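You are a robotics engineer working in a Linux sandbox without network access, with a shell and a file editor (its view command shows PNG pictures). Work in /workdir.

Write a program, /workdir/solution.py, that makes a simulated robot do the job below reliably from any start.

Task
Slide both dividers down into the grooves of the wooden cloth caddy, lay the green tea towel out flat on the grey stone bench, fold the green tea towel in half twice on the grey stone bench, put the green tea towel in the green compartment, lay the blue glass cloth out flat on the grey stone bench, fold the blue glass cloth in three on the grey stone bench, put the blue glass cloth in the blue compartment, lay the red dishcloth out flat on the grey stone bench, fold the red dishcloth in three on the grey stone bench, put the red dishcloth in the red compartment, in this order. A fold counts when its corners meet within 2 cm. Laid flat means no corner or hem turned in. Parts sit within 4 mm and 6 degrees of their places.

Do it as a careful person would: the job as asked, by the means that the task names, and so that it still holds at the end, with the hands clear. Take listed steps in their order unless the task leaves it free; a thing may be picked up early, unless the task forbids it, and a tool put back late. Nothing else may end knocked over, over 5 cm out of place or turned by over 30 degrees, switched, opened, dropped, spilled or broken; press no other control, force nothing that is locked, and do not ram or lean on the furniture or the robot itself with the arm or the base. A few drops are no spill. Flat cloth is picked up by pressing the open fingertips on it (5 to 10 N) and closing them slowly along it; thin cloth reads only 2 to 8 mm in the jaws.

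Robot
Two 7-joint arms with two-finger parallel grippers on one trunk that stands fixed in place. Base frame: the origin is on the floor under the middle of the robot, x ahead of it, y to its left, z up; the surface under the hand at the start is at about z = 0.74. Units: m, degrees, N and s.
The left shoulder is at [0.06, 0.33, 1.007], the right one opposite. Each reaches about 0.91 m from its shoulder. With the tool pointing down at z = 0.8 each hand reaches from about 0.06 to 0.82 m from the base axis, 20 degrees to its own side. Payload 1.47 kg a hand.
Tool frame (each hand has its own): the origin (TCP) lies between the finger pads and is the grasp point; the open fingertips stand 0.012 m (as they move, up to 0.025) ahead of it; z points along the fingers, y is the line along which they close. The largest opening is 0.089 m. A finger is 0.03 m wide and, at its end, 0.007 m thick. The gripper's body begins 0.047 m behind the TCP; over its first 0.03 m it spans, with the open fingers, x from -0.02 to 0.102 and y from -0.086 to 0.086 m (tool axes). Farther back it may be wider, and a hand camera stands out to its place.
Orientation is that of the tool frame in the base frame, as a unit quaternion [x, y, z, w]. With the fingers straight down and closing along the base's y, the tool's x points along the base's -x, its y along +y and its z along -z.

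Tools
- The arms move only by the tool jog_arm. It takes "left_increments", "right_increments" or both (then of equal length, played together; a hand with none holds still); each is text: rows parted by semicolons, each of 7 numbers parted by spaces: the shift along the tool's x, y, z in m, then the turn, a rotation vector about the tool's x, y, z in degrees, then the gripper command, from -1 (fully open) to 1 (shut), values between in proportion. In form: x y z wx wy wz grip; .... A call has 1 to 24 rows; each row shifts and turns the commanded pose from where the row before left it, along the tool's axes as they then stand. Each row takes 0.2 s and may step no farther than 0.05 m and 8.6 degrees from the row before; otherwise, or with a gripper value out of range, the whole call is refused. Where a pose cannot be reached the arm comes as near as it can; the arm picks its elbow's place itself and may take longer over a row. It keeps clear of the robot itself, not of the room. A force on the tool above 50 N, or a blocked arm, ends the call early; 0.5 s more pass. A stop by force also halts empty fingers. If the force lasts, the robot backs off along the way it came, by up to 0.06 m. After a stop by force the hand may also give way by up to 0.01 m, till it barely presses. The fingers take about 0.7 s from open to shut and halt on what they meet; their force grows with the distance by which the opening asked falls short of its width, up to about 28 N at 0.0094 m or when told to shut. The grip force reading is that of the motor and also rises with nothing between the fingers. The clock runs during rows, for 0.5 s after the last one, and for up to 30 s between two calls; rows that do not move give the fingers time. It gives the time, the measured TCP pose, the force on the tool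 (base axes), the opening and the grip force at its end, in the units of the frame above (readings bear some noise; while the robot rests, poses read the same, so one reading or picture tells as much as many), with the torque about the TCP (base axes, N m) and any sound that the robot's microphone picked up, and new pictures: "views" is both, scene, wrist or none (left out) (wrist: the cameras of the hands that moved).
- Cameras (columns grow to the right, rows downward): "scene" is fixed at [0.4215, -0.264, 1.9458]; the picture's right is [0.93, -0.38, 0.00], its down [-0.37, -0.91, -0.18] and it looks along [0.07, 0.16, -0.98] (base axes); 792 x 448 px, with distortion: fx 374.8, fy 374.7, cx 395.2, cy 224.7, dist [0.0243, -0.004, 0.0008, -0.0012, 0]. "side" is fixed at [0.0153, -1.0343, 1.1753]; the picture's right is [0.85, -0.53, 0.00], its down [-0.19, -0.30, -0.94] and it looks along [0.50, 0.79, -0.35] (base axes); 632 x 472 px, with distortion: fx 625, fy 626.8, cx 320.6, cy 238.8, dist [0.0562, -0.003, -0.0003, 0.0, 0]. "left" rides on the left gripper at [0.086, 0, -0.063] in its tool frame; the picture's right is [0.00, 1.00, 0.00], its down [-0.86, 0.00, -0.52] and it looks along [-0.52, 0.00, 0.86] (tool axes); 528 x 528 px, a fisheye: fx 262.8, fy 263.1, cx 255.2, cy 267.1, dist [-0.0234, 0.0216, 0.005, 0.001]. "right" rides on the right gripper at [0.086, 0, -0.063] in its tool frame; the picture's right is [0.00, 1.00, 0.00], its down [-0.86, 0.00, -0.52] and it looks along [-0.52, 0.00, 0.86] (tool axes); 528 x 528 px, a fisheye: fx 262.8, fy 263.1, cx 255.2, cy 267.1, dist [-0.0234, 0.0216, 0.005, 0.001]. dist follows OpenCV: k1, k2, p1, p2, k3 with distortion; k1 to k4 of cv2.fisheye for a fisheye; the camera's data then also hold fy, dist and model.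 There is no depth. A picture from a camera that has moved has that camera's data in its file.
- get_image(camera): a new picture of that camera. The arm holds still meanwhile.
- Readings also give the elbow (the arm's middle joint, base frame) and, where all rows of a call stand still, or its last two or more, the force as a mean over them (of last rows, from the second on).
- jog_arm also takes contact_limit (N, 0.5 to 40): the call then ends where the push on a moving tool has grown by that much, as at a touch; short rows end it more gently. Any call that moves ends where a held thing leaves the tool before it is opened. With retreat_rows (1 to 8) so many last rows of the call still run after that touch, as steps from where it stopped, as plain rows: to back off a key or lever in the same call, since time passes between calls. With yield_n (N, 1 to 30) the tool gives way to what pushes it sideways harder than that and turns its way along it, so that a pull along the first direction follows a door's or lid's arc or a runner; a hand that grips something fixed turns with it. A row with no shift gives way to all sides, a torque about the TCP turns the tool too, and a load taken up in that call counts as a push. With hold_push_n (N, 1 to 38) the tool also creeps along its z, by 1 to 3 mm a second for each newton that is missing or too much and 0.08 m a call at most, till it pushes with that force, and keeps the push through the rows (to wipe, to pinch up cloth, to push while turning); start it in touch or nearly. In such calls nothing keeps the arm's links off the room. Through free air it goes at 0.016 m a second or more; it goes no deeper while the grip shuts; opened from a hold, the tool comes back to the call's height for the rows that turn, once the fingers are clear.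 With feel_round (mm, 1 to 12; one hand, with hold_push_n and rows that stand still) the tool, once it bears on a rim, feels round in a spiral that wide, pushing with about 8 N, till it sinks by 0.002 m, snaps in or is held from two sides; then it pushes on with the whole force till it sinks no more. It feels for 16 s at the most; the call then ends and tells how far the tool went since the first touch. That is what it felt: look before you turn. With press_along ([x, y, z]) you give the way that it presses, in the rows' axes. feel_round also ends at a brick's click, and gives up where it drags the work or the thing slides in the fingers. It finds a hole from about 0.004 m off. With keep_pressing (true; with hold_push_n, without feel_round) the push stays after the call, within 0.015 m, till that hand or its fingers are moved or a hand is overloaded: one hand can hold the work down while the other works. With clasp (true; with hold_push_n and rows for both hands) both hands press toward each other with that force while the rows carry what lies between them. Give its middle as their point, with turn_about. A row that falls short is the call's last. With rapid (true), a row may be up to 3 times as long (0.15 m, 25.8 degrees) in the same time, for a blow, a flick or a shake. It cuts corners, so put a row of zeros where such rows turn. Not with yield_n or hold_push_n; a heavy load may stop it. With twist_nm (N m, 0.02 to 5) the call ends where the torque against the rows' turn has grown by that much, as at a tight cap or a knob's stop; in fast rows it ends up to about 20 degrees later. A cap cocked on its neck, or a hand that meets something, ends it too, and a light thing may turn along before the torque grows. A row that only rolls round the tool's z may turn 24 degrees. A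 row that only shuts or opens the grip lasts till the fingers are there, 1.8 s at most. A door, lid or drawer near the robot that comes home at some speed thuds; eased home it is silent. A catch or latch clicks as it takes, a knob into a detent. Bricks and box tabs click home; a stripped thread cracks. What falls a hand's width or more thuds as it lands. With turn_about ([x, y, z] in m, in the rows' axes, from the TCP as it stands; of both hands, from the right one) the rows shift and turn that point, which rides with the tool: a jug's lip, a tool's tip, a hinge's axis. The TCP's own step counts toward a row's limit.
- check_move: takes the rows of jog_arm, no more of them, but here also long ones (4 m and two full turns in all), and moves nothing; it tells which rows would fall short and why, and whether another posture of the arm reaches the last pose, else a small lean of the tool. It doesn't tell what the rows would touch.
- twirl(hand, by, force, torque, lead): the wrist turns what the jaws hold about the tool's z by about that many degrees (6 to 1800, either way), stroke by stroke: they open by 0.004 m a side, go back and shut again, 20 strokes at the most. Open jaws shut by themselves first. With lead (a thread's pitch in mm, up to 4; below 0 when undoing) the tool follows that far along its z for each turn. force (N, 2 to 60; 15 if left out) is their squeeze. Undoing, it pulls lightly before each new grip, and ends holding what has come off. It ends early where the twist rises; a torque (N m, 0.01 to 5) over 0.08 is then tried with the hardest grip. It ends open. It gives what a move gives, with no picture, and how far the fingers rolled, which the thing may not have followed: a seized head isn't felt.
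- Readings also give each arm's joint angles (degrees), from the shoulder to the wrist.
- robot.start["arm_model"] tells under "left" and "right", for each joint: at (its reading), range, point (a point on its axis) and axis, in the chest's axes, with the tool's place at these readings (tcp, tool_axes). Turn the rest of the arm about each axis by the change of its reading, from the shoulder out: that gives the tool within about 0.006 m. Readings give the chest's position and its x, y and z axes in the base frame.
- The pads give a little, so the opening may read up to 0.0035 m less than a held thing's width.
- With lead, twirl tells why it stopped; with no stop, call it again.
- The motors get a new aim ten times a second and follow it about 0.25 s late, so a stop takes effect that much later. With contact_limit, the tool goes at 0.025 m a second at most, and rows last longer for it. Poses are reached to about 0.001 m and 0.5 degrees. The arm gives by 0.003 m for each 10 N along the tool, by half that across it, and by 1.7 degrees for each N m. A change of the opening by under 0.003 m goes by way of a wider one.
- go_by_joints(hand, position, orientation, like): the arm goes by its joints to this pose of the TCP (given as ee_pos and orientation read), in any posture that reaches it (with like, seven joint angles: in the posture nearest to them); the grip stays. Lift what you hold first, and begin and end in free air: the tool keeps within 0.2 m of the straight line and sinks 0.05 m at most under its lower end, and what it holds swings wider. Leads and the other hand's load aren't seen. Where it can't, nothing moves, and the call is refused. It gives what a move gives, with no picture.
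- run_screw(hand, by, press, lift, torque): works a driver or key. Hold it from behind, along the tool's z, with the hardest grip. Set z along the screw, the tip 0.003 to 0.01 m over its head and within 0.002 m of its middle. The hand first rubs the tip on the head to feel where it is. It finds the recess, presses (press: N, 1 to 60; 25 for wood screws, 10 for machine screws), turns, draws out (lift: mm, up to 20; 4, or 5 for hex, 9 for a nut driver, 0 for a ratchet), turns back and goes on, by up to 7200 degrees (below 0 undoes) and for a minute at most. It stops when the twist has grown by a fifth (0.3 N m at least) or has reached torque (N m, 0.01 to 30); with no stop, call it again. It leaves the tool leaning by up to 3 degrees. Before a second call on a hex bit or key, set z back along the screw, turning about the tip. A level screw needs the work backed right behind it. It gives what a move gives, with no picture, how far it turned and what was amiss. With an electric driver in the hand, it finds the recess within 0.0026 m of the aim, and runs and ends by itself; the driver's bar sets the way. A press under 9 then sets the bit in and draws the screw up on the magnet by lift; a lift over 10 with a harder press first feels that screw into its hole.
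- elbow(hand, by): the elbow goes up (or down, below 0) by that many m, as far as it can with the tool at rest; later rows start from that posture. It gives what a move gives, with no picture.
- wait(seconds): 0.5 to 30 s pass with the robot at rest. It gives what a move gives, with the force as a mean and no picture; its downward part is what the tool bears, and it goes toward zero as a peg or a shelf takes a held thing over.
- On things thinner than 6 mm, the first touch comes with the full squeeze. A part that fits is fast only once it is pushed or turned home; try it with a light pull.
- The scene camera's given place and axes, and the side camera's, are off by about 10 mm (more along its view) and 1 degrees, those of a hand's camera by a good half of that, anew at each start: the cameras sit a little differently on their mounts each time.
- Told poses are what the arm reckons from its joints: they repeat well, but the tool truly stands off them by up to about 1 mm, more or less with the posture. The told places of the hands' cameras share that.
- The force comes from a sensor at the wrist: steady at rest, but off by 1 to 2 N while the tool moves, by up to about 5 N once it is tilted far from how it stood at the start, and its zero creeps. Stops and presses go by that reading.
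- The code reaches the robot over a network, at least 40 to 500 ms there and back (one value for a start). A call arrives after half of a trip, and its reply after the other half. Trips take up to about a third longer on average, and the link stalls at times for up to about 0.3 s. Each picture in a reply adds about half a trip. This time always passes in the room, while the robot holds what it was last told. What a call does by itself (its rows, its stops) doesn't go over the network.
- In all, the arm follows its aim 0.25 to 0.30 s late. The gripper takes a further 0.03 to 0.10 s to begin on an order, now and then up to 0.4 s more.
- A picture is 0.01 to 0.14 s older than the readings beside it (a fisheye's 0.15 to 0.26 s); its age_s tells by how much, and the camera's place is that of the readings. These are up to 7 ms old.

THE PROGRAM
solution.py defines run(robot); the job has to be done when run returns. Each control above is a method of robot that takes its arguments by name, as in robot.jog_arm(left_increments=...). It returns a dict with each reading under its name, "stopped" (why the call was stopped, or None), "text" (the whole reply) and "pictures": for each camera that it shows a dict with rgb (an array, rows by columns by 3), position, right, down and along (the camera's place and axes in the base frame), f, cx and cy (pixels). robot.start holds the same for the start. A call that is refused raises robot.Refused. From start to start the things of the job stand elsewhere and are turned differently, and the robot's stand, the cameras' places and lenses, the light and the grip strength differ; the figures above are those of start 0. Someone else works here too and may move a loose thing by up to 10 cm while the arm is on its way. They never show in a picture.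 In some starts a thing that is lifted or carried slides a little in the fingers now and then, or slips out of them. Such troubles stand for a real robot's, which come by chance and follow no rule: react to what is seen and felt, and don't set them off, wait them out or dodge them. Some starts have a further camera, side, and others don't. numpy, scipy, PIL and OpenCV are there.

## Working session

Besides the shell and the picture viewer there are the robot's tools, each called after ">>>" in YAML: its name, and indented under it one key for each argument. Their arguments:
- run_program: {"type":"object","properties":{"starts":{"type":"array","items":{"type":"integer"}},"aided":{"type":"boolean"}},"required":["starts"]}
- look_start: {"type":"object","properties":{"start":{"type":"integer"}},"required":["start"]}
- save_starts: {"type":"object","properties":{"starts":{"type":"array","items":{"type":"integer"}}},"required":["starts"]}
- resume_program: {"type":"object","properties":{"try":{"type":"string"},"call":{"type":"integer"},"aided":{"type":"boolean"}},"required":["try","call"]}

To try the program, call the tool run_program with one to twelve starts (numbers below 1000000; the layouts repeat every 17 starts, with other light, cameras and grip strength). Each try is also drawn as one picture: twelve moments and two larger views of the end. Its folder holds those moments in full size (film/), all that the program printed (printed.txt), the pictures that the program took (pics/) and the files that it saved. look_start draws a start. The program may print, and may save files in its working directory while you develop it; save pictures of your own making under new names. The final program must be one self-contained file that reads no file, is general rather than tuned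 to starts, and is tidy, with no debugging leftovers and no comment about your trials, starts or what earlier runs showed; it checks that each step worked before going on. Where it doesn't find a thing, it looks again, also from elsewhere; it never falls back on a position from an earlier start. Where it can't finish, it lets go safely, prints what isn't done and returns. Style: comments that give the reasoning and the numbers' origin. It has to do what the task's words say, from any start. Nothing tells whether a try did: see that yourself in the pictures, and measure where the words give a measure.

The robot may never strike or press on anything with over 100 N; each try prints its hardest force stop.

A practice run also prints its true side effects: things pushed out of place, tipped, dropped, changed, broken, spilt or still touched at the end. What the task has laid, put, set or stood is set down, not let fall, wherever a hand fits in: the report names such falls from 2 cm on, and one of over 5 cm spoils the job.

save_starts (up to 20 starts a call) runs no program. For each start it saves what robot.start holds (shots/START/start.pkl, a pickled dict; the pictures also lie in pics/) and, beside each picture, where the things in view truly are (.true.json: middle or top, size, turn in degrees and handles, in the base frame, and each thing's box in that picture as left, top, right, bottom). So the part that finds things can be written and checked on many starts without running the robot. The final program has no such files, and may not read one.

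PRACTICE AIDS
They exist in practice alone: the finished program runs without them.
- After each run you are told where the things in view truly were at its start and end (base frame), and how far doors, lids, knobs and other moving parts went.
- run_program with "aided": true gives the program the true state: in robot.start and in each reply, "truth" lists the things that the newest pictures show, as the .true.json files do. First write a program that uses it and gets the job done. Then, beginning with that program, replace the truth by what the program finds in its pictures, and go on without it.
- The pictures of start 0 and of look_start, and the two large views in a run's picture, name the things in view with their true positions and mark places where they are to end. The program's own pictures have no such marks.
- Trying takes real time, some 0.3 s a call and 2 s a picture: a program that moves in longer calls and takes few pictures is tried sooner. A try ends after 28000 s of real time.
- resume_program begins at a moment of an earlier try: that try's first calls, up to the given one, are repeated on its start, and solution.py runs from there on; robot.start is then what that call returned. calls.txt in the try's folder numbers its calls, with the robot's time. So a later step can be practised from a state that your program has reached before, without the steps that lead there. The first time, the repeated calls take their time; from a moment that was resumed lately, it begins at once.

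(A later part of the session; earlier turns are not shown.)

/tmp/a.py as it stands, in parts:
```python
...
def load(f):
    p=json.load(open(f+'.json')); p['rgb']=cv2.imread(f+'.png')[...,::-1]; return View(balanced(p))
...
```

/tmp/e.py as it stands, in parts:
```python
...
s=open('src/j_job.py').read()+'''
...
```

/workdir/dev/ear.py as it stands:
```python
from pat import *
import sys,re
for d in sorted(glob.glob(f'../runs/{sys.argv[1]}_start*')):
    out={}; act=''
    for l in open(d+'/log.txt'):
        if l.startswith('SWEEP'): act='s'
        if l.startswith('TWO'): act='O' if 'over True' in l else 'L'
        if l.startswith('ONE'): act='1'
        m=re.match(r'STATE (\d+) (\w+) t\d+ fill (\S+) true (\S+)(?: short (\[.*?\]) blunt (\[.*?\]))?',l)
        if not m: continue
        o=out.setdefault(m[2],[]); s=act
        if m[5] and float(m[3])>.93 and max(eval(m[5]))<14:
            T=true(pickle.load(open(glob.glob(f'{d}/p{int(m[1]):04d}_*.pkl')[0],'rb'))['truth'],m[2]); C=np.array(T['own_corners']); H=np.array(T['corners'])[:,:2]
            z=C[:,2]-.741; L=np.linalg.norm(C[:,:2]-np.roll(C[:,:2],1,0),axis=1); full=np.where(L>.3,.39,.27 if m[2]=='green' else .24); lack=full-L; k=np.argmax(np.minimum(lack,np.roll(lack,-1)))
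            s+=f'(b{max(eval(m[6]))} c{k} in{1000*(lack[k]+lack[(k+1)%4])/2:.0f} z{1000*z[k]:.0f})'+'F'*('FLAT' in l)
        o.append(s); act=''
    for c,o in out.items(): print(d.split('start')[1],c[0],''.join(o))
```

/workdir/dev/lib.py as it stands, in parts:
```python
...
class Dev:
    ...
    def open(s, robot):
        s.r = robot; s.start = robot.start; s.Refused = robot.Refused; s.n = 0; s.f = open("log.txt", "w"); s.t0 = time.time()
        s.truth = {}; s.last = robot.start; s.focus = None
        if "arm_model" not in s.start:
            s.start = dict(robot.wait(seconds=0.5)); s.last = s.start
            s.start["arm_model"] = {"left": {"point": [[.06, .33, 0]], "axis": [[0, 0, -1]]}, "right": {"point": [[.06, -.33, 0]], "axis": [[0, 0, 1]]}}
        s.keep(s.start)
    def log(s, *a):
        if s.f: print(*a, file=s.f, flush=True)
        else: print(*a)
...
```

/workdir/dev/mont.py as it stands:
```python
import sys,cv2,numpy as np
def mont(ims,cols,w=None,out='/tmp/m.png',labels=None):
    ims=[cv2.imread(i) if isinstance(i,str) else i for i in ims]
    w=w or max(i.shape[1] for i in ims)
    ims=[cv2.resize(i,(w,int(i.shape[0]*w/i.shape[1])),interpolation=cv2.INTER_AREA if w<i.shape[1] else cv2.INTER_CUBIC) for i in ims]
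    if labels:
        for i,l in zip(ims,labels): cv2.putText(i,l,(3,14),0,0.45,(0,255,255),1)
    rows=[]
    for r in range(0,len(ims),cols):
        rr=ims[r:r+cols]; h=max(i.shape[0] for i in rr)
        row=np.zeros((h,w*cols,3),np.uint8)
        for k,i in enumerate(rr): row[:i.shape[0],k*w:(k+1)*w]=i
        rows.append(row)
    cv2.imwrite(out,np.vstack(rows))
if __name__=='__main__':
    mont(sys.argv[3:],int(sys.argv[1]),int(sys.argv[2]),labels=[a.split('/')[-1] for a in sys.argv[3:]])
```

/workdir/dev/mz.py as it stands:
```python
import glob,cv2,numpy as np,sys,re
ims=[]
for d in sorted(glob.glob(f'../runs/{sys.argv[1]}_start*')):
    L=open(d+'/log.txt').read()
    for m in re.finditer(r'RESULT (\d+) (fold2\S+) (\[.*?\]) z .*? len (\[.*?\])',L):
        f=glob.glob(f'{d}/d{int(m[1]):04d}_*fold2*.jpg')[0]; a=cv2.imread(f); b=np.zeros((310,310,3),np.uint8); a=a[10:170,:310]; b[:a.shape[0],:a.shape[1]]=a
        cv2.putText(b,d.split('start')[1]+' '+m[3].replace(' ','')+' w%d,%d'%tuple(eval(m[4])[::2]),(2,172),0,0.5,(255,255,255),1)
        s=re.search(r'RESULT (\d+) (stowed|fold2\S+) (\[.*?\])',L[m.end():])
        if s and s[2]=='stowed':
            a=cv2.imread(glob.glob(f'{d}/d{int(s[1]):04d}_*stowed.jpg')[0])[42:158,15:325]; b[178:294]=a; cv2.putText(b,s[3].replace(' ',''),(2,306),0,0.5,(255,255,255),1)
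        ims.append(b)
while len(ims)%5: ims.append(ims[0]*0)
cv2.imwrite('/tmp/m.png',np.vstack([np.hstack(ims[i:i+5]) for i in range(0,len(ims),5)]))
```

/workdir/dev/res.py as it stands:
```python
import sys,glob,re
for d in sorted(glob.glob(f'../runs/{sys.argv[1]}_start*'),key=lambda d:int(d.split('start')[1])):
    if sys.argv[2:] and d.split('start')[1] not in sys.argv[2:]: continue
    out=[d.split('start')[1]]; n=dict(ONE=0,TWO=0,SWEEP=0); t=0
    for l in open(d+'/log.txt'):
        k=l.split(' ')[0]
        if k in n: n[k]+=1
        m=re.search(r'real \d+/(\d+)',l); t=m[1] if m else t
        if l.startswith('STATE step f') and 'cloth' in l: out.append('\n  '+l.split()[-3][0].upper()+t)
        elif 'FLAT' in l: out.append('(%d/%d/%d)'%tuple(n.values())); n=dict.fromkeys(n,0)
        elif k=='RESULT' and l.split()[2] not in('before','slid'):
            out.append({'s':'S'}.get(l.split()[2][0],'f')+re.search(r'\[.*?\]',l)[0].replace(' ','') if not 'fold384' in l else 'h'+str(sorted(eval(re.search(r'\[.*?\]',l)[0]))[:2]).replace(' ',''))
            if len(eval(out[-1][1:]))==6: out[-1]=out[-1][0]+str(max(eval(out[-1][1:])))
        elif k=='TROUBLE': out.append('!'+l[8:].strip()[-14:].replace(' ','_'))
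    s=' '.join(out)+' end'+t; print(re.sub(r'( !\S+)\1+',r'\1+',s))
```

View /tmp/m.png

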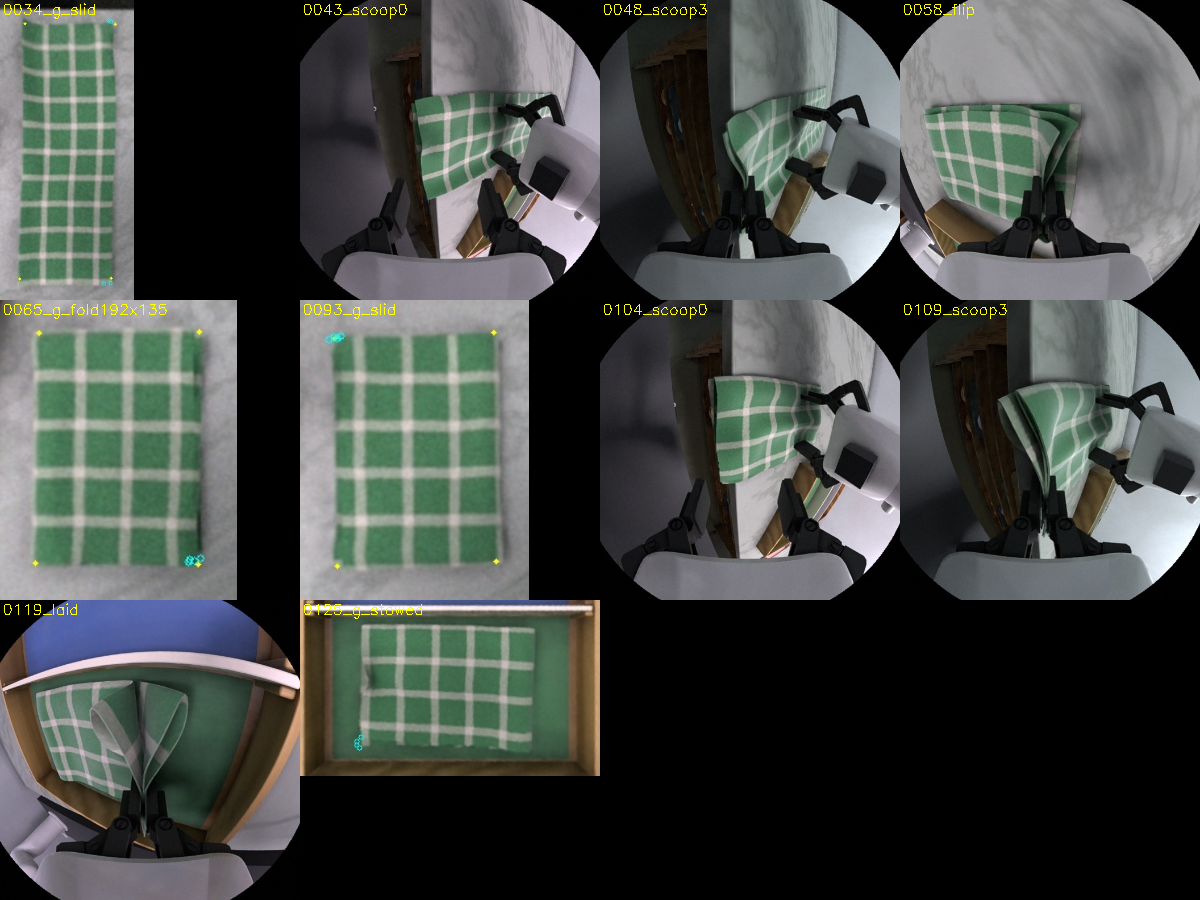

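```bash
cd /workdir/dev; cat > z2.py <<'E'
import sys,glob,re,numpy as np
for run in sys.argv[1:]:
  for d in sorted(glob.glob(f'../runs/{run}_start*'),key=lambda d:int(d.split('start')[1])):
    L=open(d+'/log.txt').read(); f=lambda s:s.replace(', ',',')
    for m in re.finditer(r'RESULT \d+ before (\[[^\]]*\]) z (\[[^\]]*\]) len (\[[^\]]*\])((?:(?!RESULT).)*)RESULT (\d+) fold23\dx(?:79|80) (\[[^\]]*\]) z (\[[^\]]*\]) len (\[[^\]]*\]) excess (\[[^\]]*\]) wavy (\S+) (\{.*?\})?((?:(?!RESULT \d+ (?:before|stowed)).)*)(?:RESULT \d+ stowed (\[[^\]]*\]))?',L,re.S):
        print(d.split('start')[1],m[5],'pre',f(m[1]),'P',*re.findall(r'(\d+ p\d+) \S+ (=\S+)',m[4]) and [a.replace(' ','')+b for a,b in re.findall(r'(\d+ p\d+) \S+ (=\S+)',m[4])],'held',*map(f,re.findall(r'ZTRUE (.*)',m[4])),'Z',f(m[6]),'w',eval(m[8])[::2],'ex',f(m[9]),m[10],m[11] and list(eval(m[11]).values()),*re.findall(r'SCOOP ([\d.]+) ',m[12]),'S',m[13] and f(m[13]))
E
python3 z2.py 039; python3 mz.py 039
```

```text
105 483 pre [243,232,4,5] P 40p1=2.4 40p0=2.4 held [71,67,5,-3] Z [70,68,7,-2] w [89, 89] ex [17,11] 5.9 [0.002] 3.6 S [64,61,-2,3]
105 704 pre [240,241,-4,-7] P 40p1=2.8 40p1=2.4 held [67,69,14,6] Z [73,68,14,4] w [94, 73] ex [23,12] 5.3 [0.002] S None
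105 749 pre [238,230,-6,-6] P 40p1=2.4 40p0=2.4 held [89,100,0,-5] Z [89,107,1,-4] w [85, 115] ex [15,32] 5.6 [0.0] S None
105 791 pre [233,239,-1,-6] P 40p1=2.4 40p1=2.4 held [92,87,1,-1] Z [91,91,-1,2] w [92, 92] ex [16,16] 4.2 [0.0] 3.6 S [95,80,5,2]
106 403 pre [241,244,-3,-3] P 40p0=2.4 40p0=2.4 held [90,92,-4,1] Z [73,85,1,-2] w [81, 77] ex [8,5] 6.1 [0.0] 3.6 S [62,62,2,-4]
106 637 pre [210,232,-4,12] P 40p1=2.4 40p0=2.0 held [84,84,-19,18] Z [93,80,-17,14] w [83, 99] ex [9,20] 9.7 [0.002] 3.6 S [88,85,-1,8]
107 355 pre [232,241,9,2] P 40p0=2.4 40p1=2.0 held [90,87,2,2] Z [89,90,4,1] w [90, 90] ex [6,13] 7.5 [0.002] 3.7 S [83,92,7,7]
107 722 pre [231,233,5,7] P 40p1=2.4 40p1=3.1 held [46,71,26,17] Z [62,73,13,12] w [91, 83] ex [17,11] 9.4 [0.002] 3.7 S [60,72,-1,19]
108 1003 pre [243,239,6,5] P 40p1=2.4 40p0=2.4 held [43,65,18,18] Z [46,62,21,15] w [82, 88] ex [20,10] 6.8 [0.0] 3.6 S [57,25,5,10]
109 552 pre [241,240,6,1] P 40p0=2.1 40p0=2.3 held [97,83,4,7] Z [96,83,3,7] w [90, 83] ex [14,11] 12.0 [0.0] 3.6 S [90,85,5,11]
109 738 pre [239,233,8,-3] P 40p0=2.3 40p0=2.3 held [77,66,13,-7] Z [82,69,12,-5] w [83, 82] ex [16,7] 8.5 [0.002] 3.6 S [95,63,11,9]
110 546 pre [237,236,4,6] P 40p0=2.3 40p0=2.3 held [65,70,4,1] Z [66,70,3,2] w [88, 91] ex [19,12] 5.6 [0.002] 3.7 S [56,64,0,9]
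110 1159 pre [239,240,8,6] P 40p1=2.3 40p0=3.2 held [79,85,10,9] Z [89,87,6,14] w [96, 84] ex [12,16] 10.4 [0.002] 6.0 S [99,79,16,17]
111 718 pre [238,241,-3,4] P 40p0=2.4 40p0=2.4 held [69,65,-9,7] Z [73,65,-3,1] w [87, 84] ex [15,9] 3.2 [0.002] 3.5 S [59,66,-1,5]
111 889 pre [237,240,0,-2] P 40p1=2.4 40p1=2.4 held [86,93,5,-2] Z [96,95,1,-7] w [92, 92] ex [11,18] 7.0 [0.0] 3.5 S [67,96,-7,1]
112 913 pre [241,241,5,3] P 40p0=2.3 40p1=2.3 held [75,63,7,3] Z [75,72,5,9] w [86, 88] ex [15,11] 11.1 [0.002] 3.4 S [72,53,9,0]
112 1053 pre [233,238,16,9] P 40p0=2.3 40p0=2.3 held [89,65,7,1] Z [90,68,6,0] w [93, 71] ex [13,11] 5.0 [0.0] 11.8 S [49,69,7,-8]
114 365 pre [237,243,-3,-5] P 40p1=4.3 40p0=2.4 held [76,70,3,21] Z [90,77,4,18] w [100, 91] ex [13,24] 8.3 [0.0] S None
114 440 pre [242,241,-1,3] P 40p0=2.4 40p0=2.4 held [75,85,-3,10] Z [73,74,-5,7] w [91, 88] ex [15,14] 7.9 [0.0] 3.6 S [56,65,7,0]
114 792 pre [236,230,-4,6] P 40p0=2.4 40p1=2.4 held [100,71,6,10] Z [103,78,8,11] w [104, 83] ex [15,21] 15.2 [0.0] S None
114 898 pre [233,233,-8,0] P 40p0=2.4 40p0=2.4 held [69,63,-2,4] Z [67,61,-3,5] w [75, 95] ex [13,13] 8.5 [0.0] 3.6 S [76,56,8,-3]
118 614 pre [238,233,8,3] P 40p0=2.4 40p0=2.4 held [80,55,8,11] Z [67,61,7,8] w [86, 86] ex [17,11] 7.3 [0.0] S None
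118 795 pre [232,242,9,10] P 40p0=2.4 40p1=2.1 held [63,60,-9,1] Z [64,63,-11,4] w [82, 86] ex [10,9] 8.2 [0.002] 3.6 S [64,51,-10,1]
118 998 pre [228,236,16,23] P 40p1=2.4 40p0=2.4 held [43,60,27,21] Z [50,63,28,13] w [73, 90] ex [18,10] 11.2 [0.002] 4.5 S [47,58,28,14]
119 494 pre [226,240,9,10] P 40p0=2.4 40p30=2.1 held [80,86,-10,-2] Z [77,84,-3,-5] w [85, 86] ex [5,11] 6.4 [0.002] S None
119 619 pre [241,236,5,8] P 40p1=2.4 40p0=2.4 held [90,61,-1,5] Z [63,71,-2,-2] w [63, 100] ex [16,14] 13.0 [0.002] 11.5 S [53,72,4,-4]
119 815 pre [239,246,9,11] P 40p0=2.4 40p0=2.4 held [90,76,11,8] Z [74,71,9,12] w [90, 85] ex [16,13] 5.5 [0.0] 3.5 S [73,58,10,2]
```

View /tmp/m.png

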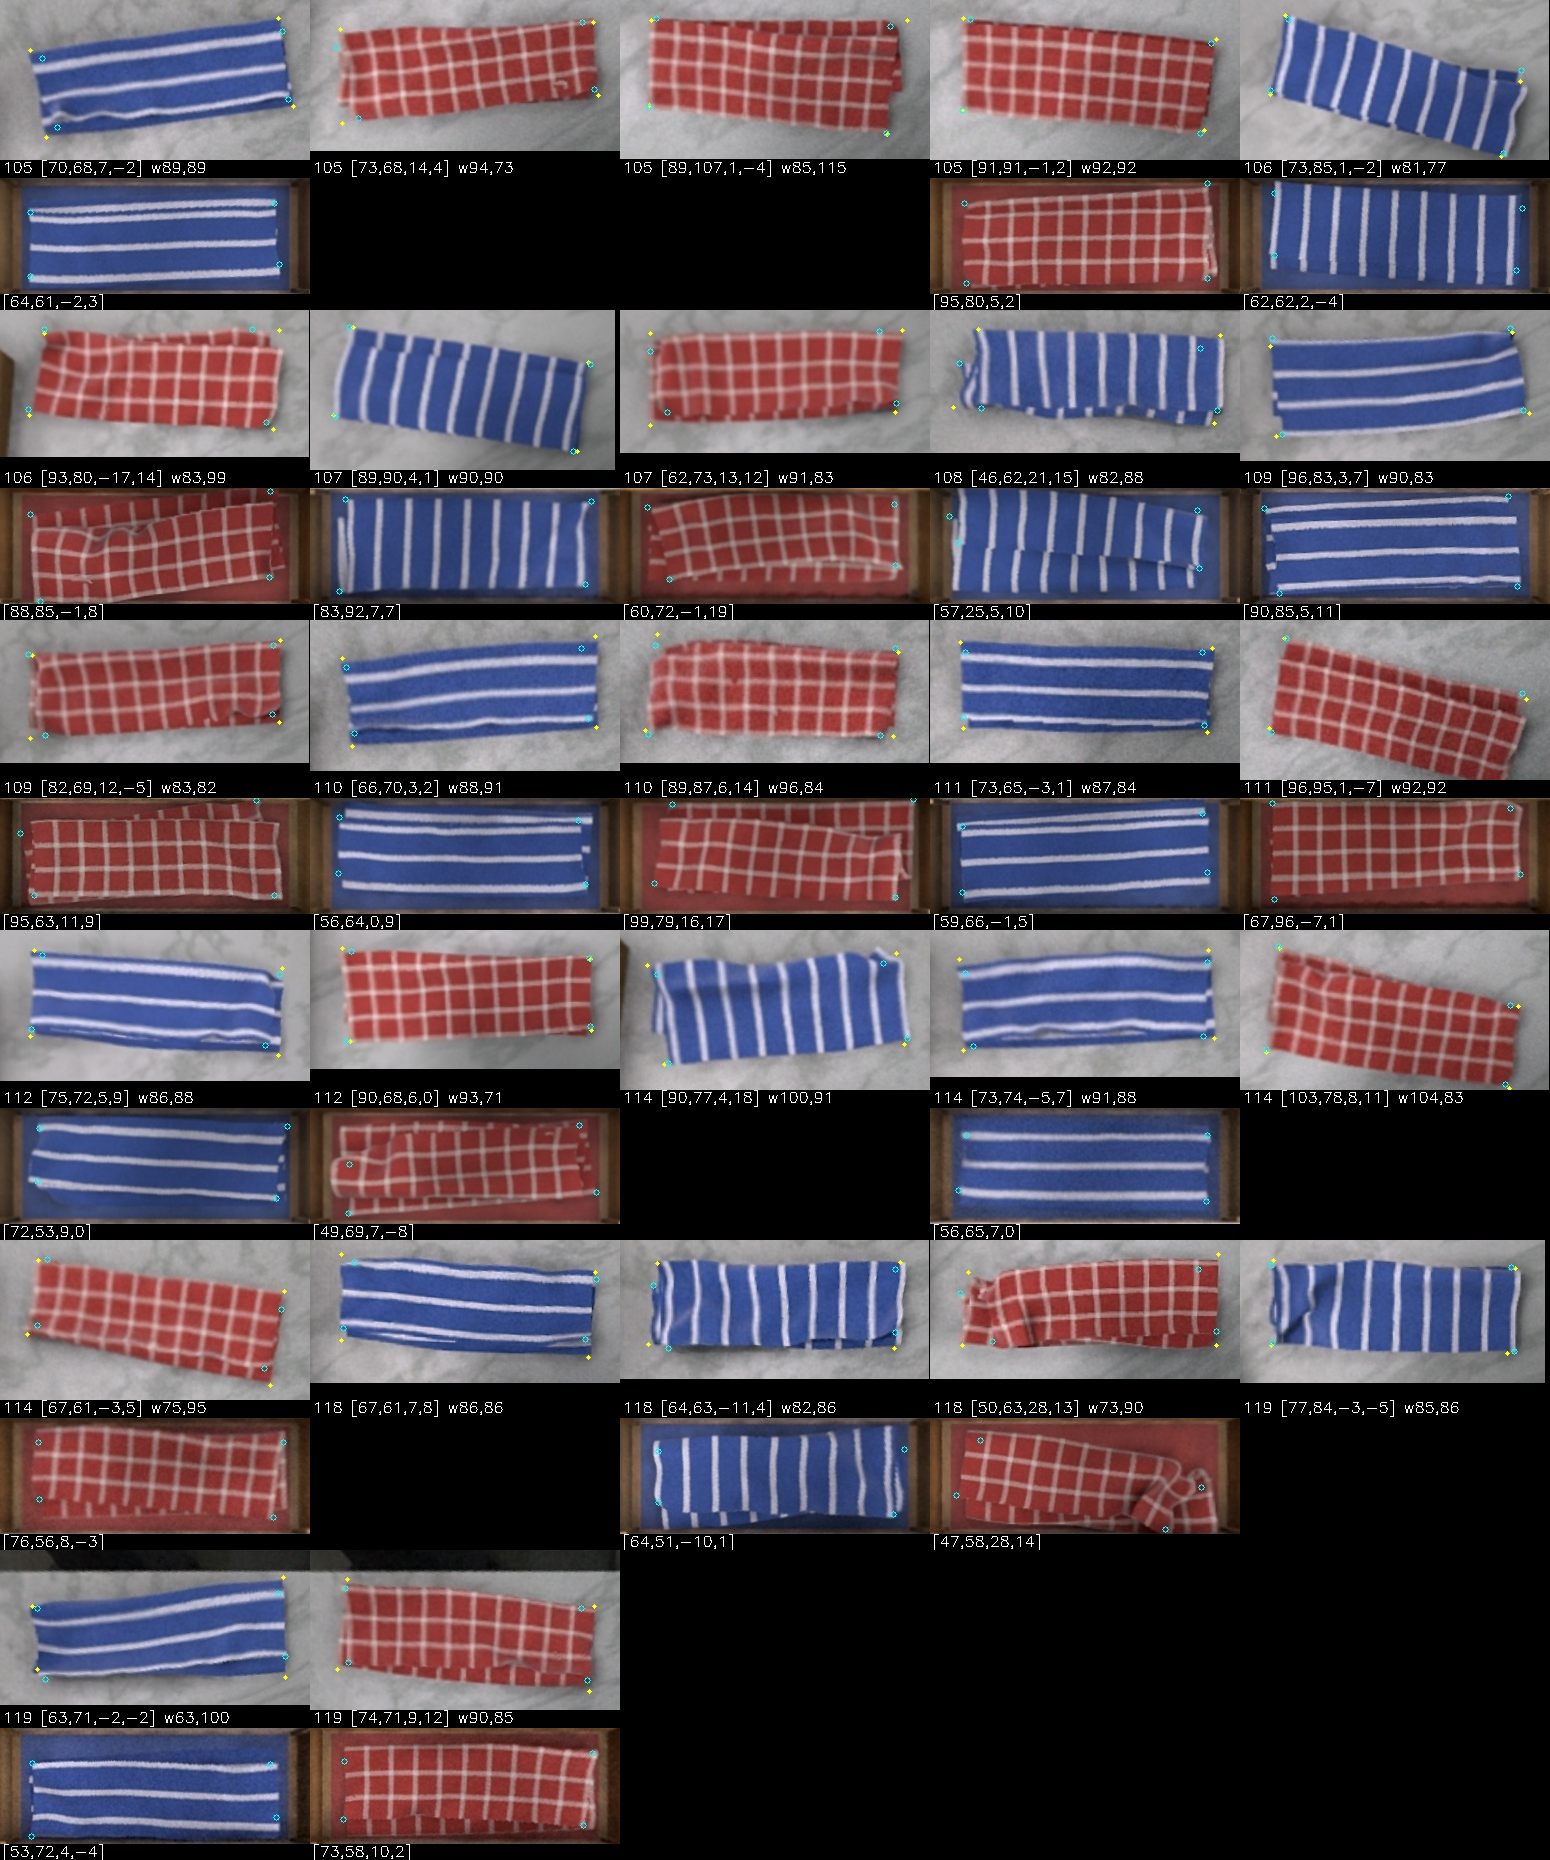

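```bash
cd /workdir/dev; python3 z2.py 036 | sed 's/pre.*held//' | sort -t'[' -k5 | cut -c1-130; grep -h "ZEND" ../runs/039_start10[5-8]/log.txt | head -8
```

```text
ZEND [-0.8 -0.3  0.7] [-0.2  0.5  0.6]
ZEND [ 0.  -0.3 -0.1] [-0.7  0.9  1.5]
ZEND [-0.2 -0.4  0.1] [-0.5  1.1  0.9]
ZEND [0.  0.1 0. ] [-0.8  1.2  1. ]
ZEND [-0.1  0.6 -0.3] [ 1.   0.  -0.4]
ZEND [-0.2 -2.3  1.9] [ 1.3  2.2 -0.3]
ZEND [ 0.6 -1.3  0.2] [0.1 0.7 0.5]
ZEND [ 0.9 -1.   0.6] [-0.6  1.1  1.4]
```

```bash
cd /workdir/dev; python3 - <<'E'
import glob,cv2,numpy as np
ims=[]
for s,n in ((105,483),(105,791),(108,1003),(118,998),(107,722),(119,619)):
    fs=[f for f in sorted(glob.glob(f'../runs/039_start{s}/d*_zend.jpg')) if 0<n-int(f.split('/')[-1][1:5])<15]
    for f in fs:
        im=cv2.resize(cv2.imread(f)[100:440,90:430],(300,300)); cv2.putText(im,f'{s} {n}',(2,14),0,.5,(0,255,255),2); ims.append(im)
cv2.imwrite('/tmp/m.png',np.vstack([np.hstack(ims[i:i+4]) for i in range(0,len(ims),4)]))
E
```

```text
(no output)
```

View /tmp/m.png

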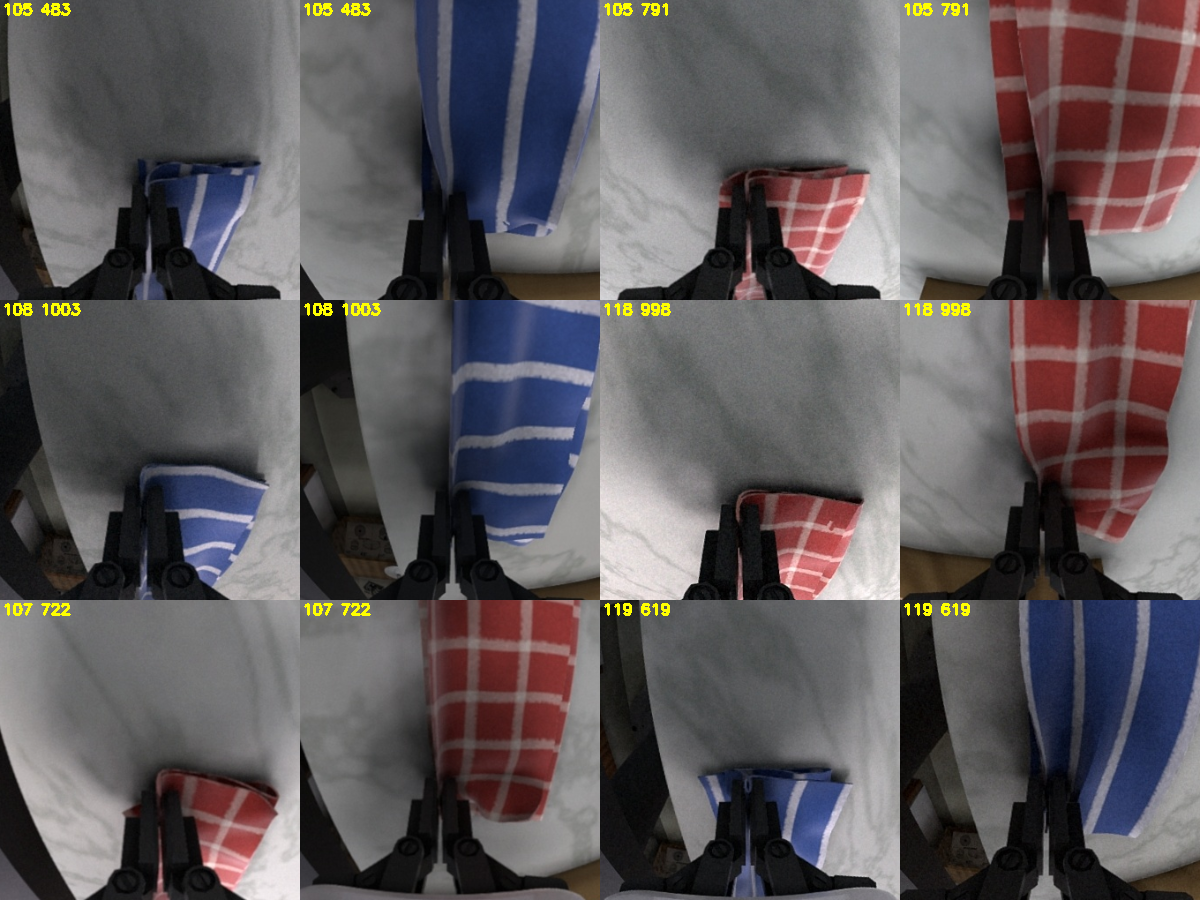

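```bash
cd /workdir/dev; grep -h "RESULT.*fold23" ../runs/036_start*/log.txt | sed 's/ z \[[^]]*\]//; s/ C \[.*//; s/RESULT [0-9]* fold23.x.. //; s/ len \[[^]]*\]//; s/, /,/g' | sort -t'{' -k2 | cut -c1-110; for s in 108 114; do grep -B3 -A1 "TROUBLE.*nothing" ../runs/039_start$s/log.txt | cut -c1-260; done
```

```text
[68,103,16,8] excess [17,21] fill 1.15 {'top': 0.045}
[70,80,30,21] excess [35,10] fill 1.05 {'top': 0.045}
[95,65,12,9] excess [10,14] fill 1.12 {'top': 0.045}
[96,105,5,1] excess [9,28] fill 1.3 {'top': 0.045}
[112,91,8,6] excess [19,25] fill 1.23 {'top': 0.057}
[63,70,8,0] excess [11,11] fill 1.08 {'top': 0.057}
[65,75,6,7] excess [16,10] fill 1.1 {'top': 0.057}
[66,82,14,12] excess [16,5] fill 1.06 {'top': 0.057}
[67,75,27,21] excess [29,5] fill 1.1 {'top': 0.057}
[74,75,4,3] excess [4,6] fill 0.99 {'top': 0.057}
[75,68,5,-7] excess [13,12] fill 1.12 {'top': 0.057}
[75,69,9,6] excess [14,15] fill 1.17 {'top': 0.057}
[49,77,9,7] excess [10,7] fill 1.03 {'top': 0.07}
[59,65,14,5] excess [8,15] fill 1.16 {'top': 0.07}
[67,69,10,7] excess [21,10] fill 1.07 {'top': 0.07}
[78,69,4,-1] excess [11,12] fill 1.14 {'top': 0.07}
[96,60,-3,25] excess [15,15] fill 1.08 {'top': 0.07}
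#556 jog_arm {'left_increments': 13, 'right_increments': 13} real 3/2301 sim 1380.0
      l [0.387, 0.1711, 0.88] F [0.7, 1.1, -0.2] T [-0.14, 0.09, -0.04] gap 0.0408 0.0 elb [0.06 0.31 1.3 ] [ 25  -8  16 144 -35  56 126]
      r [0.4466, 0.0917, 0.862] F [0.1, 0.1, 0.2] T [-0.04, 0.04, 0.0] gap 0.0195 0.1 elb [ 0.19 -0.26  1.27] [ 22  19  20 119  49  31 -72]
TROUBLE row 6 steps farther than a row can; nothing moved
#557 jog_arm {'left_increments': 1, 'right_increments': 1} real 1/2302 sim 1382.3
      r [0.4204, -0.3896, 0.981] F [-0.8, 0.3, -0.7] T [-0.04, -0.14, -0.05] gap 0.0401 0.1 elb [ 0.   -0.33  1.3 ] [ -4 -21  -5 135  -2  66   2]
#840 get_image {'camera': 'left'} real 1/3428 sim 2205.4
STATE 840 red t3428 fill 0.96 true 0.9 short [12, 28, -3, 10] blunt [4, 4, 6, 0] 
TROUBLE row 15 steps farther than a row can; nothing moved
#841 jog_arm {'left_increments': 1, 'right_increments': 1} real 1/3430 sim 2208.6
```

```bash
cd /workdir/dev; grep -h "^TROUBLE\|^NO ROOM\|^NO SLIDE\|SWING REF" ../runs/039_start*/log.txt | cut -c1-60 | sed 's/[0-9.-]\+/N/g' | sort | uniq -c | sort -rn | head -20; for s in 119 115; do grep -B7 -A4 "STOP.*blocked" ../runs/039_start$s/log.txt | cut -c1-200; done
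```

```text
      7 TROUBLE there is no room for that move
      6 TROUBLE the fold came out crooked
      3 TROUBLE the fingers did not catch the cloth
      3 TROUBLE the cloths do not come apart
      3 NO ROOM N N N {'l': (array([N, N, N]), N
      2 TROUBLE the end of the cloth is not at the edge
      2 TROUBLE row N steps farther than a row can; nothing moved
      2 TROUBLE it has slipped out of the fingers
      2 NO ROOM N N N {'r': (array([ N, N,  N])
      1 TROUBLE the divider does not enter its grooves
      1 TROUBLE stopped in row N (right hand): the held thing left 
      1 TROUBLE stopped in row N (left hand): the arm was blocked; 
      1 TROUBLE it does not lie folded in its compartment
      1 NO ROOM N N N {'r': (array([N, N, N   ]), N
      1 NO ROOM N N N {'r': (array([ N , N,  N])
      1 NO ROOM N N N {'l': (array([N, N, N]),
#180 jog_arm {'left_increments': 3, 'right_increments': 3, 'contact_limit': 3} real 6/537 sim 369.6
      l [0.3459, 0.4747, 1.0339] F [-0.3, -0.4, 0.1] T [-0.07, -0.08, -0.01] gap 0.0046 23.6 elb [0.01 0.27 1.3 ] [ -38  -24   19  128   -8   85 -136]
      r [0.3398, 0.0848, 1.0352] F [-0.1, 0.2, 0.0] T [0.06, -0.01, -0.03] gap 0.0018 28.0 elb [ 0.12 -0.28  1.3 ] [ 14   6  44 101  -4  75 -76]
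SPAN 0.394
#181 jog_arm {'left_increments': 3, 'right_increments': 3} real 4/541 sim 370.9
      l [0.3466, 0.4714, 1.0336] F [-0.5, 0.0, 0.5] T [-0.08, -0.11, -0.01] gap 0.0046 23.4 elb [0.02 0.27 1.3 ] [ -38  -23   18  127   -6   86 -137]
      r [0.3396, 0.0893, 1.0351] F [0.0, 0.2, 0.1] T [0.01, 0.0, -0.03] gap 0.0018 27.7 elb [ 0.12 -0.28  1.29] [ 15   7  44  99  -5  76 -74]
#182 jog_arm {'left_increments': 18, 'right_increments': 18} real 11/553 sim 375.2 STOP stopped in row 17 (left hand): the arm was blocked; the commanded pose is now the measured one
      l [0.6595, 0.4724, 0.8022] F [0.2, 0.3, 0.9] T [-0.09, 0.06, -0.02] gap 0.0046 23.5 elb [0.27 0.41 1.2 ] [ -26   40   19   91  -26   53 -109]
      r [0.6551, 0.0897, 0.8033] F [-0.2, 0.0, 0.1] T [0.0, 0.0, -0.02] gap 0.0018 28.1 elb [ 0.31 -0.2   1.1 ] [ 22  62  27  56 -27  60 -89]
      ! the left forearm leant on something, up to 20 N
TROUBLE stopped in row 17 (left hand): the arm was blocked; the commanded pose is now the measured one
```

```bash
cd /workdir/dev; f=../runs/039_start115/log.txt; awk '/^#/{n=$1} /^(STATE step|TROUBLE|ONE|PINCH|NO )/{print n, $0}' $f | sed -n '/blue/,$p' | cut -c1-110 | head -36; ls ../runs/039_start115/p*_left.pkl | tail -62 | head -14 | xargs -n1 basename | tr '\n' ' '; grep -h "fit caddy\|^bench" $f | tail -2; cat tools.py | head -30
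```

```text
#814 STATE step folding and stowing the blue cloth t3856
#824 ONE right [ 0.5699 -0.9735] 1.0
#828 PINCH 8 r 40 p31 2.7/20 =2.7
#841 ONE right [0.5962 0.1006] 0.82
#845 PINCH 8 r 40 p1 4.4/20 =4.4
#862 ONE right [ 0.3766 -0.9151] 0.7
#867 PINCH 8 r 40 p0 3.7/8 =2.7
#881 ONE right [0.5671 0.1404] 0.98
#885 PINCH 8 r 40 p1 3.7/20 =3.7
#902 ONE right [ 0.4244 -0.991 ] 0.83
#907 PINCH 8 r 40 p20 7.5/10 =6.8
#920 ONE right [0.4152 0.32  ] 0.67
#925 PINCH 8 r 40 p20 13.3/13 =7.1
#943 ONE right [ 0.5036 -1.0024] 0.99
#948 PINCH 8 r 40 p20 5.1/3 =0.0
#952 PINCH 8 r 48 p20 0.0/16 =0.0
#956 PINCH 8 r 56 p21 2.4/20 =2.4
#969 ONE right [0.4057 0.2865] 0.91
#974 PINCH 8 r 40 p10 11.9/12 =11.9
#988 ONE right [ 0.5193 -0.713 ] 0.94
#993 PINCH 8 r 40 p0 2.7/12 =2.7
#1006 ONE right [0.6118 0.0781] 0.69
#1011 PINCH 8 r 40 p0 3.7/9 =2.7
#1018 TROUBLE the cloths do not come apart
#1030 ONE right [ 0.3765 -1.0178] 0.63
#1035 PINCH 8 r 40 p10 7.5/7 =2.7
#1049 ONE right [0.5831 0.1594] 0.94
#1054 PINCH 8 r 40 p10 6.8/11 =4.1
#1071 ONE right [ 0.6028 -0.9397] 0.03
#1076 PINCH 8 r 40 p41 5.1/4 =3.7
#1089 ONE right [0.5482 0.1589] 0.57
#1093 PINCH 8 r 40 p1 8.5/18 =8.5
#1111 ONE right [ 0.4014 -0.9284] 0.9
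#1116 PINCH 8 r 40 p10 4.8/5 =3.7
#1130 ONE right [0.5707 0.1452] 0.94
#1134 PINCH 8 r 40 p1 3.1/20 =3.1
p1047_left.pkl p1049_left.pkl p1063_left.pkl p1065_left.pkl p1085_left.pkl p1087_left.pkl p1089_left.pkl p1103_left.pkl p1105_left.pkl p1126_left.pkl p1128_left.pkl p1130_left.pkl p1143_left.pkl p1145_left.pkl fit caddy [  0.5898  -0.1767 266.2503   0.0048  -0.0014   0.0007   0.618    0.2279  -0.3369] n [66. 98.] median miss 0.154
fit caddy [  0.5907  -0.1767 266.3014   0.0048  -0.0014   0.0007   0.618    0.2279  -0.3369] n [66. 71.] median miss 0.218
import sys,glob,pickle,json
sys.path.insert(0,'/workdir/dev')
from lib import *
from mont import mont
def loadp(f):
    d=pickle.load(open(f,'rb')); d['pic']['rgb']=cv2.imdecode(d['pic']['rgb'],1)[...,::-1].copy(); return d
def start(s): return pickle.load(open(f'/workdir/shots/{s}/start.pkl','rb'))
def truth(s):
    T={}
    for f in glob.glob(f'/workdir/shots/{s}/pics/*.true.json'):
        for t in json.load(open(f))['things']:
            L=T.setdefault(t['name'],[]); t.pop('box',None)
            if t not in L: L.append(t)
    return T
def bgr(a): return np.ascontiguousarray(np.clip(a,0,255).astype(np.uint8)[...,::-1])
```

```bash
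cd /workdir/dev; cat > pv.py <<'E'
import sys,glob,pickle,cv2,numpy as np
d=glob.glob(f'../runs/{sys.argv[1]}*')[0]; a,b=int(sys.argv[2]),int(sys.argv[3]); cams=sys.argv[4:] or ['left','right']; ims=[]
for f in sorted(glob.glob(d+'/p*.pkl')):
    k=f.split('/')[-1][1:-4]
    if a<=int(k[:4])<=b and k[5:] in cams:
        im=cv2.resize(cv2.imdecode(pickle.load(open(f,'rb'))['pic']['rgb'],1)[40:-40,40:-40],(270,270)); cv2.putText(im,k,(2,14),0,.5,(0,255,255),1); ims.append(im)
ims=ims[:15]
while len(ims)%5: ims.append(ims[0]*0)
cv2.imwrite('/tmp/m.png',np.vstack([np.hstack(ims[i:i+5]) for i in range(0,len(ims),5)]))
E
python3 pv.py 039_start115 820 905; f=../runs/039_start115/log.txt; awk '/^#/{n=$1} /^(STATE step|TROUBLE|ONE|PINCH|NO )/{print n, $0}' $f | head -9 | cut -c1-100
```

```text
 STATE step finding the caddy t0
#24 STATE step setting the dividers t44
#66 STATE step folding and stowing the green cloth t109
#72 ONE right [0.4504 0.3223] 0.8
#76 PINCH 8 r 40 p30 3.7/20 =3.7
#90 ONE left [0.7361 0.3503] 0.74
#95 PINCH 8 l 40 p1 6.1/7 =3.1
#101 ONE left [0.6242 0.2765] 0.89
#105 PINCH 8 l 40 p1 0.0/2 =0.0
```

View /tmp/m.png

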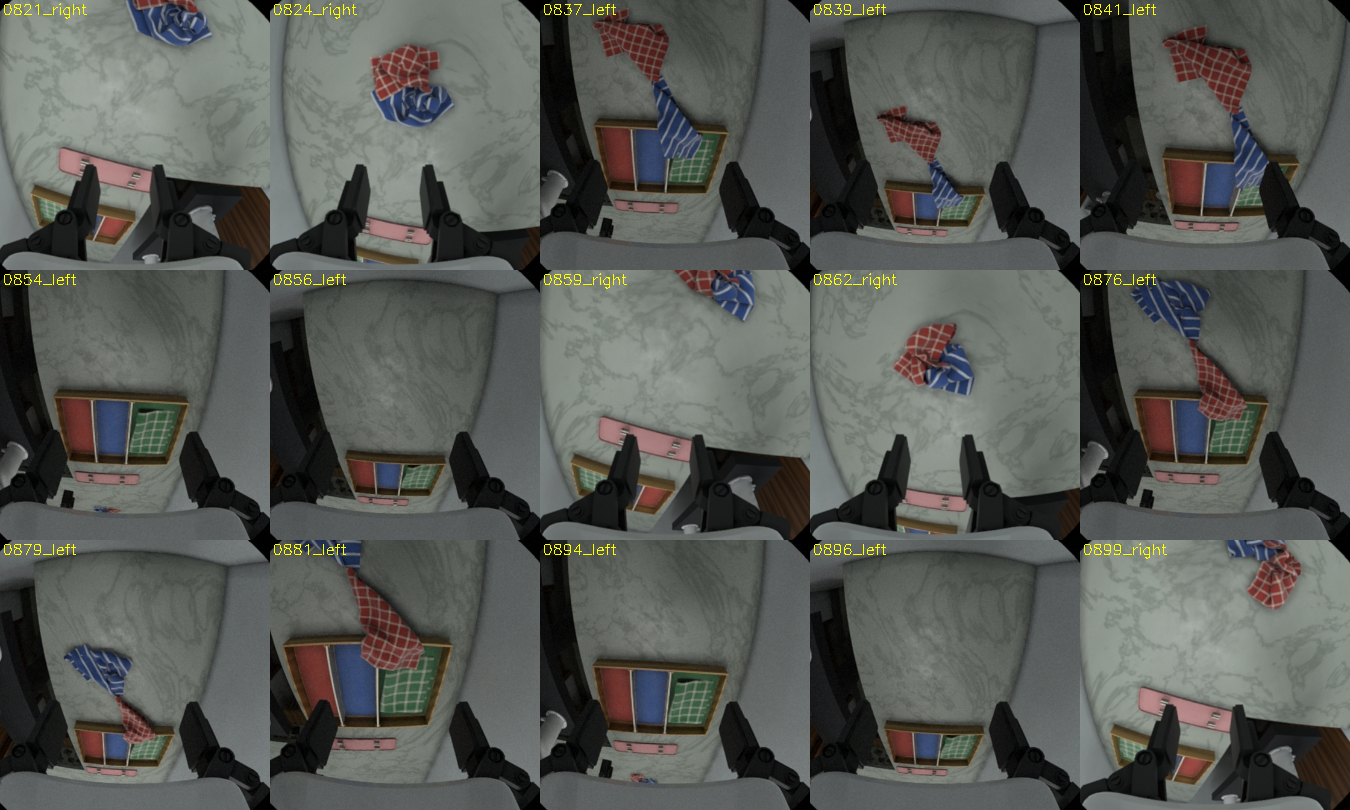

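```bash
cd /workdir/dev; for s in 105 106 107 108 109 110 111 112 114 118 119; do awk -v s=$s '/^#/{n=$1} /^(STATE|ONE|TWO|PINCH|SWEEP|RESULT|CREASE|SCOOP|SPAN|UNSKEW)/{p=substr($0,1,46)} /^NO ROOM/{r=$0} /^TROUBLE/&&!/crooked|not at the edge|nothing moved/{print s, n, p, "|", substr($0,9,50), r; r=""}' ../runs/039_start$s/log.txt; done | sed 's/array//g; s/  */ /g' | cut -c1-230; python3 ear.py 039 | cut -c1-200; python3 res.py 039 | cut -c1-150 | head -0
```

```text
105 #55 STATE step setting the dividers t48 | it has slipped out of the fingers 
106 #499 SWEEP none [ 0.5416 -0.0039] [0.728 0.029] | there is no room for that move NO ROOM 1 6 -0.016 {'r': (([ 0.4877, -0.0046, 0.7709]), 235, ([6., 8.]))}
106 #511 STATE 508 red t2196 fill 0.82 true 0.79 short | there is no room for that move NO ROOM 1 5 -0.016 {'r': (([ 0.537 , -0.0055, 0.7721]), 250, ([ 7., 19.]))}
106 #576 PINCH 8 l 40 p1 2.4/28 =2.4 r 40 p1 4.3/28 =4. | there is no room for that move NO ROOM 16 18 -0.004 {'l': (([0.6912, 0.1859, 1.0019]), 128, ([ 4., 16.])), 'r': (([0.6862, 0.0492, 1.0017]), 232, ([16., 10.]))}
107 #467 STATE 459 red t1774 fill 0.81 true 0.78 short | there is no room for that move NO ROOM 2 6 -0.016 {'l': (([0.2837, 0.2665, 0.7708]), 154, ([-9., 4.]))}
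107 #472 STATE 469 red t1797 fill 0.87 true 0.84 short | there is no room for that move NO ROOM 2 5 -0.023 {'l': (([0.2837, 0.2647, 0.7709]), 154, ([-9., 4.]))}
107 #477 STATE 474 red t1810 fill 0.87 true 0.83 short | there is no room for that move NO ROOM 2 5 -0.024 {'l': (([0.2871, 0.2676, 0.7707]), 151, ([-8., 5.]))}
109 #88 PINCH 8 r 56 p30 0.0/17 =0.0 | the fingers did not catch the cloth 
110 #389 STATE 376 blue t1427 fill 0.78 true 0.74 short | there is no room for that move NO ROOM 2 6 -0.001 {'r': (([ 0.4478, -0.0686, 0.7692]), 148, ([0., 0.]))}
112 #121 PINCH 8 l 40 p0 2.3/8 =1.9 | it has slipped out of the fingers 
112 #355 RESULT 355 stowed [94, 164, 24, 71, 145, 111] | it does not lie folded in its compartment 
112 #806 PINCH 8 l 56 p0 0.0/22 =0.0 | the fingers did not catch the cloth 
119 #68 STATE step setting the dividers t47 | the divider does not enter its grooves 
119 #182 SPAN 0.394 | stopped in row 17 (left hand): the arm was blocked 
105 g 11LLLLsssss(b4 c0 in0 z0)F
105 b 1LLsL(b5 c3 in4 z6)F
105 r 1LLLLO11LLs(b6 c2 in5 z0)FLL(b7 c2 in7 z15)FL(b5 c1 in11 z0)F
106 g 1LLLsss(b6 c1 in6 z5)s(b7 c1 in7 z5)F
106 b 1LLLLsss(b5 c3 in4 z2)F
106 r 1LsssssLLLLLss(b6 c0 in24 z0)F
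107 g 11LLssss(b7 c2 in2 z0)F
107 b 1LLL(b4 c2 in1 z0)F
107 r 1LssLsssLsssLs(b14 c1 in18 z0)s(b15 c0 in13 z4)s(b15 c1 in14 z0)Lsss(b17 c2 in21 z0)s(b17 c2 in16 z0)s(b13 c2 in18 z0)s(b13 c0 in18 z5)OsssL(b11 c1 in18 z12)s(b5 c0 in8 z1)F
108 g 11LLL(b4 c0 in5 z1)FLLLLOL1LLssLsssssssssssLssssss(b4 c3 in8 z13)FLL(b10 c2 in3 z2)s(b8 c3 in0 z0)s(b7 c3 in0 z0)F
108 b 1LLss(b3 c2 in6 z7)s(b3 c2 in-1 z8)F
108 r 1LLssssssssssLsssssLsssLsssOL
109 g 11LLLLss(b4 c2 in11 z0)ssLLLOsLs(b5 c1 in-4 z0)F
109 b 1Ls(b8 c2 in2 z0)s(b6 c1 in1 z1)F
109 r 1LsLsssL(b10 c2 in15 z12)s(b4 c2 in8 z12)F
110 g 11LLs(b7 c3 in6 z8)F
110 b 1LLLsssssLssssssssssL(b4 c3 in3 z1)F
110 r 1LLLLssLssL(b18 c1 in22 z0)s(b13 c1 in15 z0)s(b15 c1 in13 z0)s(b17 c1 in24 z0)Ls(b15 c1 in15 z0)s(b16 c1 in17 z0)s(b15 c1 in14 z0)L(b16 c1 in15 z0)s(b20 c1 in19 z0)s(b18 c1 in19 z0)OssssssLsssss
111 g 11LLsssLssOsLssssssOssssLss(b13 c1 in31 z0)sss(b14 c1 in31 z0)1LLssssLss(b3 c2 in4 z0)F
111 b 11Lsss(b4 c1 in6 z0)F
111 r 1LLsssssss(b5 c3 in10 z0)s(b5 c1 in3 z4)s(b5 c0 in3 z0)F
112 g 111LLssssssss(b2 c0 in-1 z0)F1LLssssssLsssss(b8 c3 in13 z0)ssOsss(b9 c3 in12 z13)s(b6 c2 in4 z0)F
112 b 1111L1L1LLssLss(b3 c2 in-1 z3)F
112 r 1LLLLs(b5 c1 in5 z18)F
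114 g 11LLss(b3 c0 in15 z0)F
114 b 11Ls(b6 c3 in5 z0)FLL(b1 c1 in4 z0)s(b2 c0 in0 z1)F
114 r 11LLssLsssLsssssOsssLsssss(b7 c1 in12 z14)FLLLss(b5 c3 in12 z0)FL(b5 c3 in15 z1)F
115 g 111LsLsssssLs(b4 c1 in10 z14)F1111LLsssLsss(b12 c1 in23 z2)s(b11 c1 in24 z2)ss(b14 c1 in24 z0)OLssss111Lssssss(b10 c1 in20 z0)L(b9 c1 in19 z0)s(b12 c1 in16 z0)s(b9 c1 in14 z0)s(b11 c1 in15 z0)sO
115 b 1
118 g 111LsssssssssL(b4 c2 in2 z1)F
118 b 1LLssssLsssOssssss(b4 c1 in10 z12)F1LLsssLs(b8 c1 in15 z0)s(b9 c1 in13 z0)s(b10 c1 in12 z0)L(b7 c0 in11 z7)F
118 r 11LLsL(b6 c1 in13 z16)ss(b5 c0 in14 z4)F
119 g 111LLLssLss(b4 c0 in5 z12)s(b6 c1 in6 z0)F
119 b 1LLsss(b6 c0 in5 z3)F1LsLs(b5 c3 in2 z0)F
119 r 1LssssL(b2 c1 in7 z9)F
```

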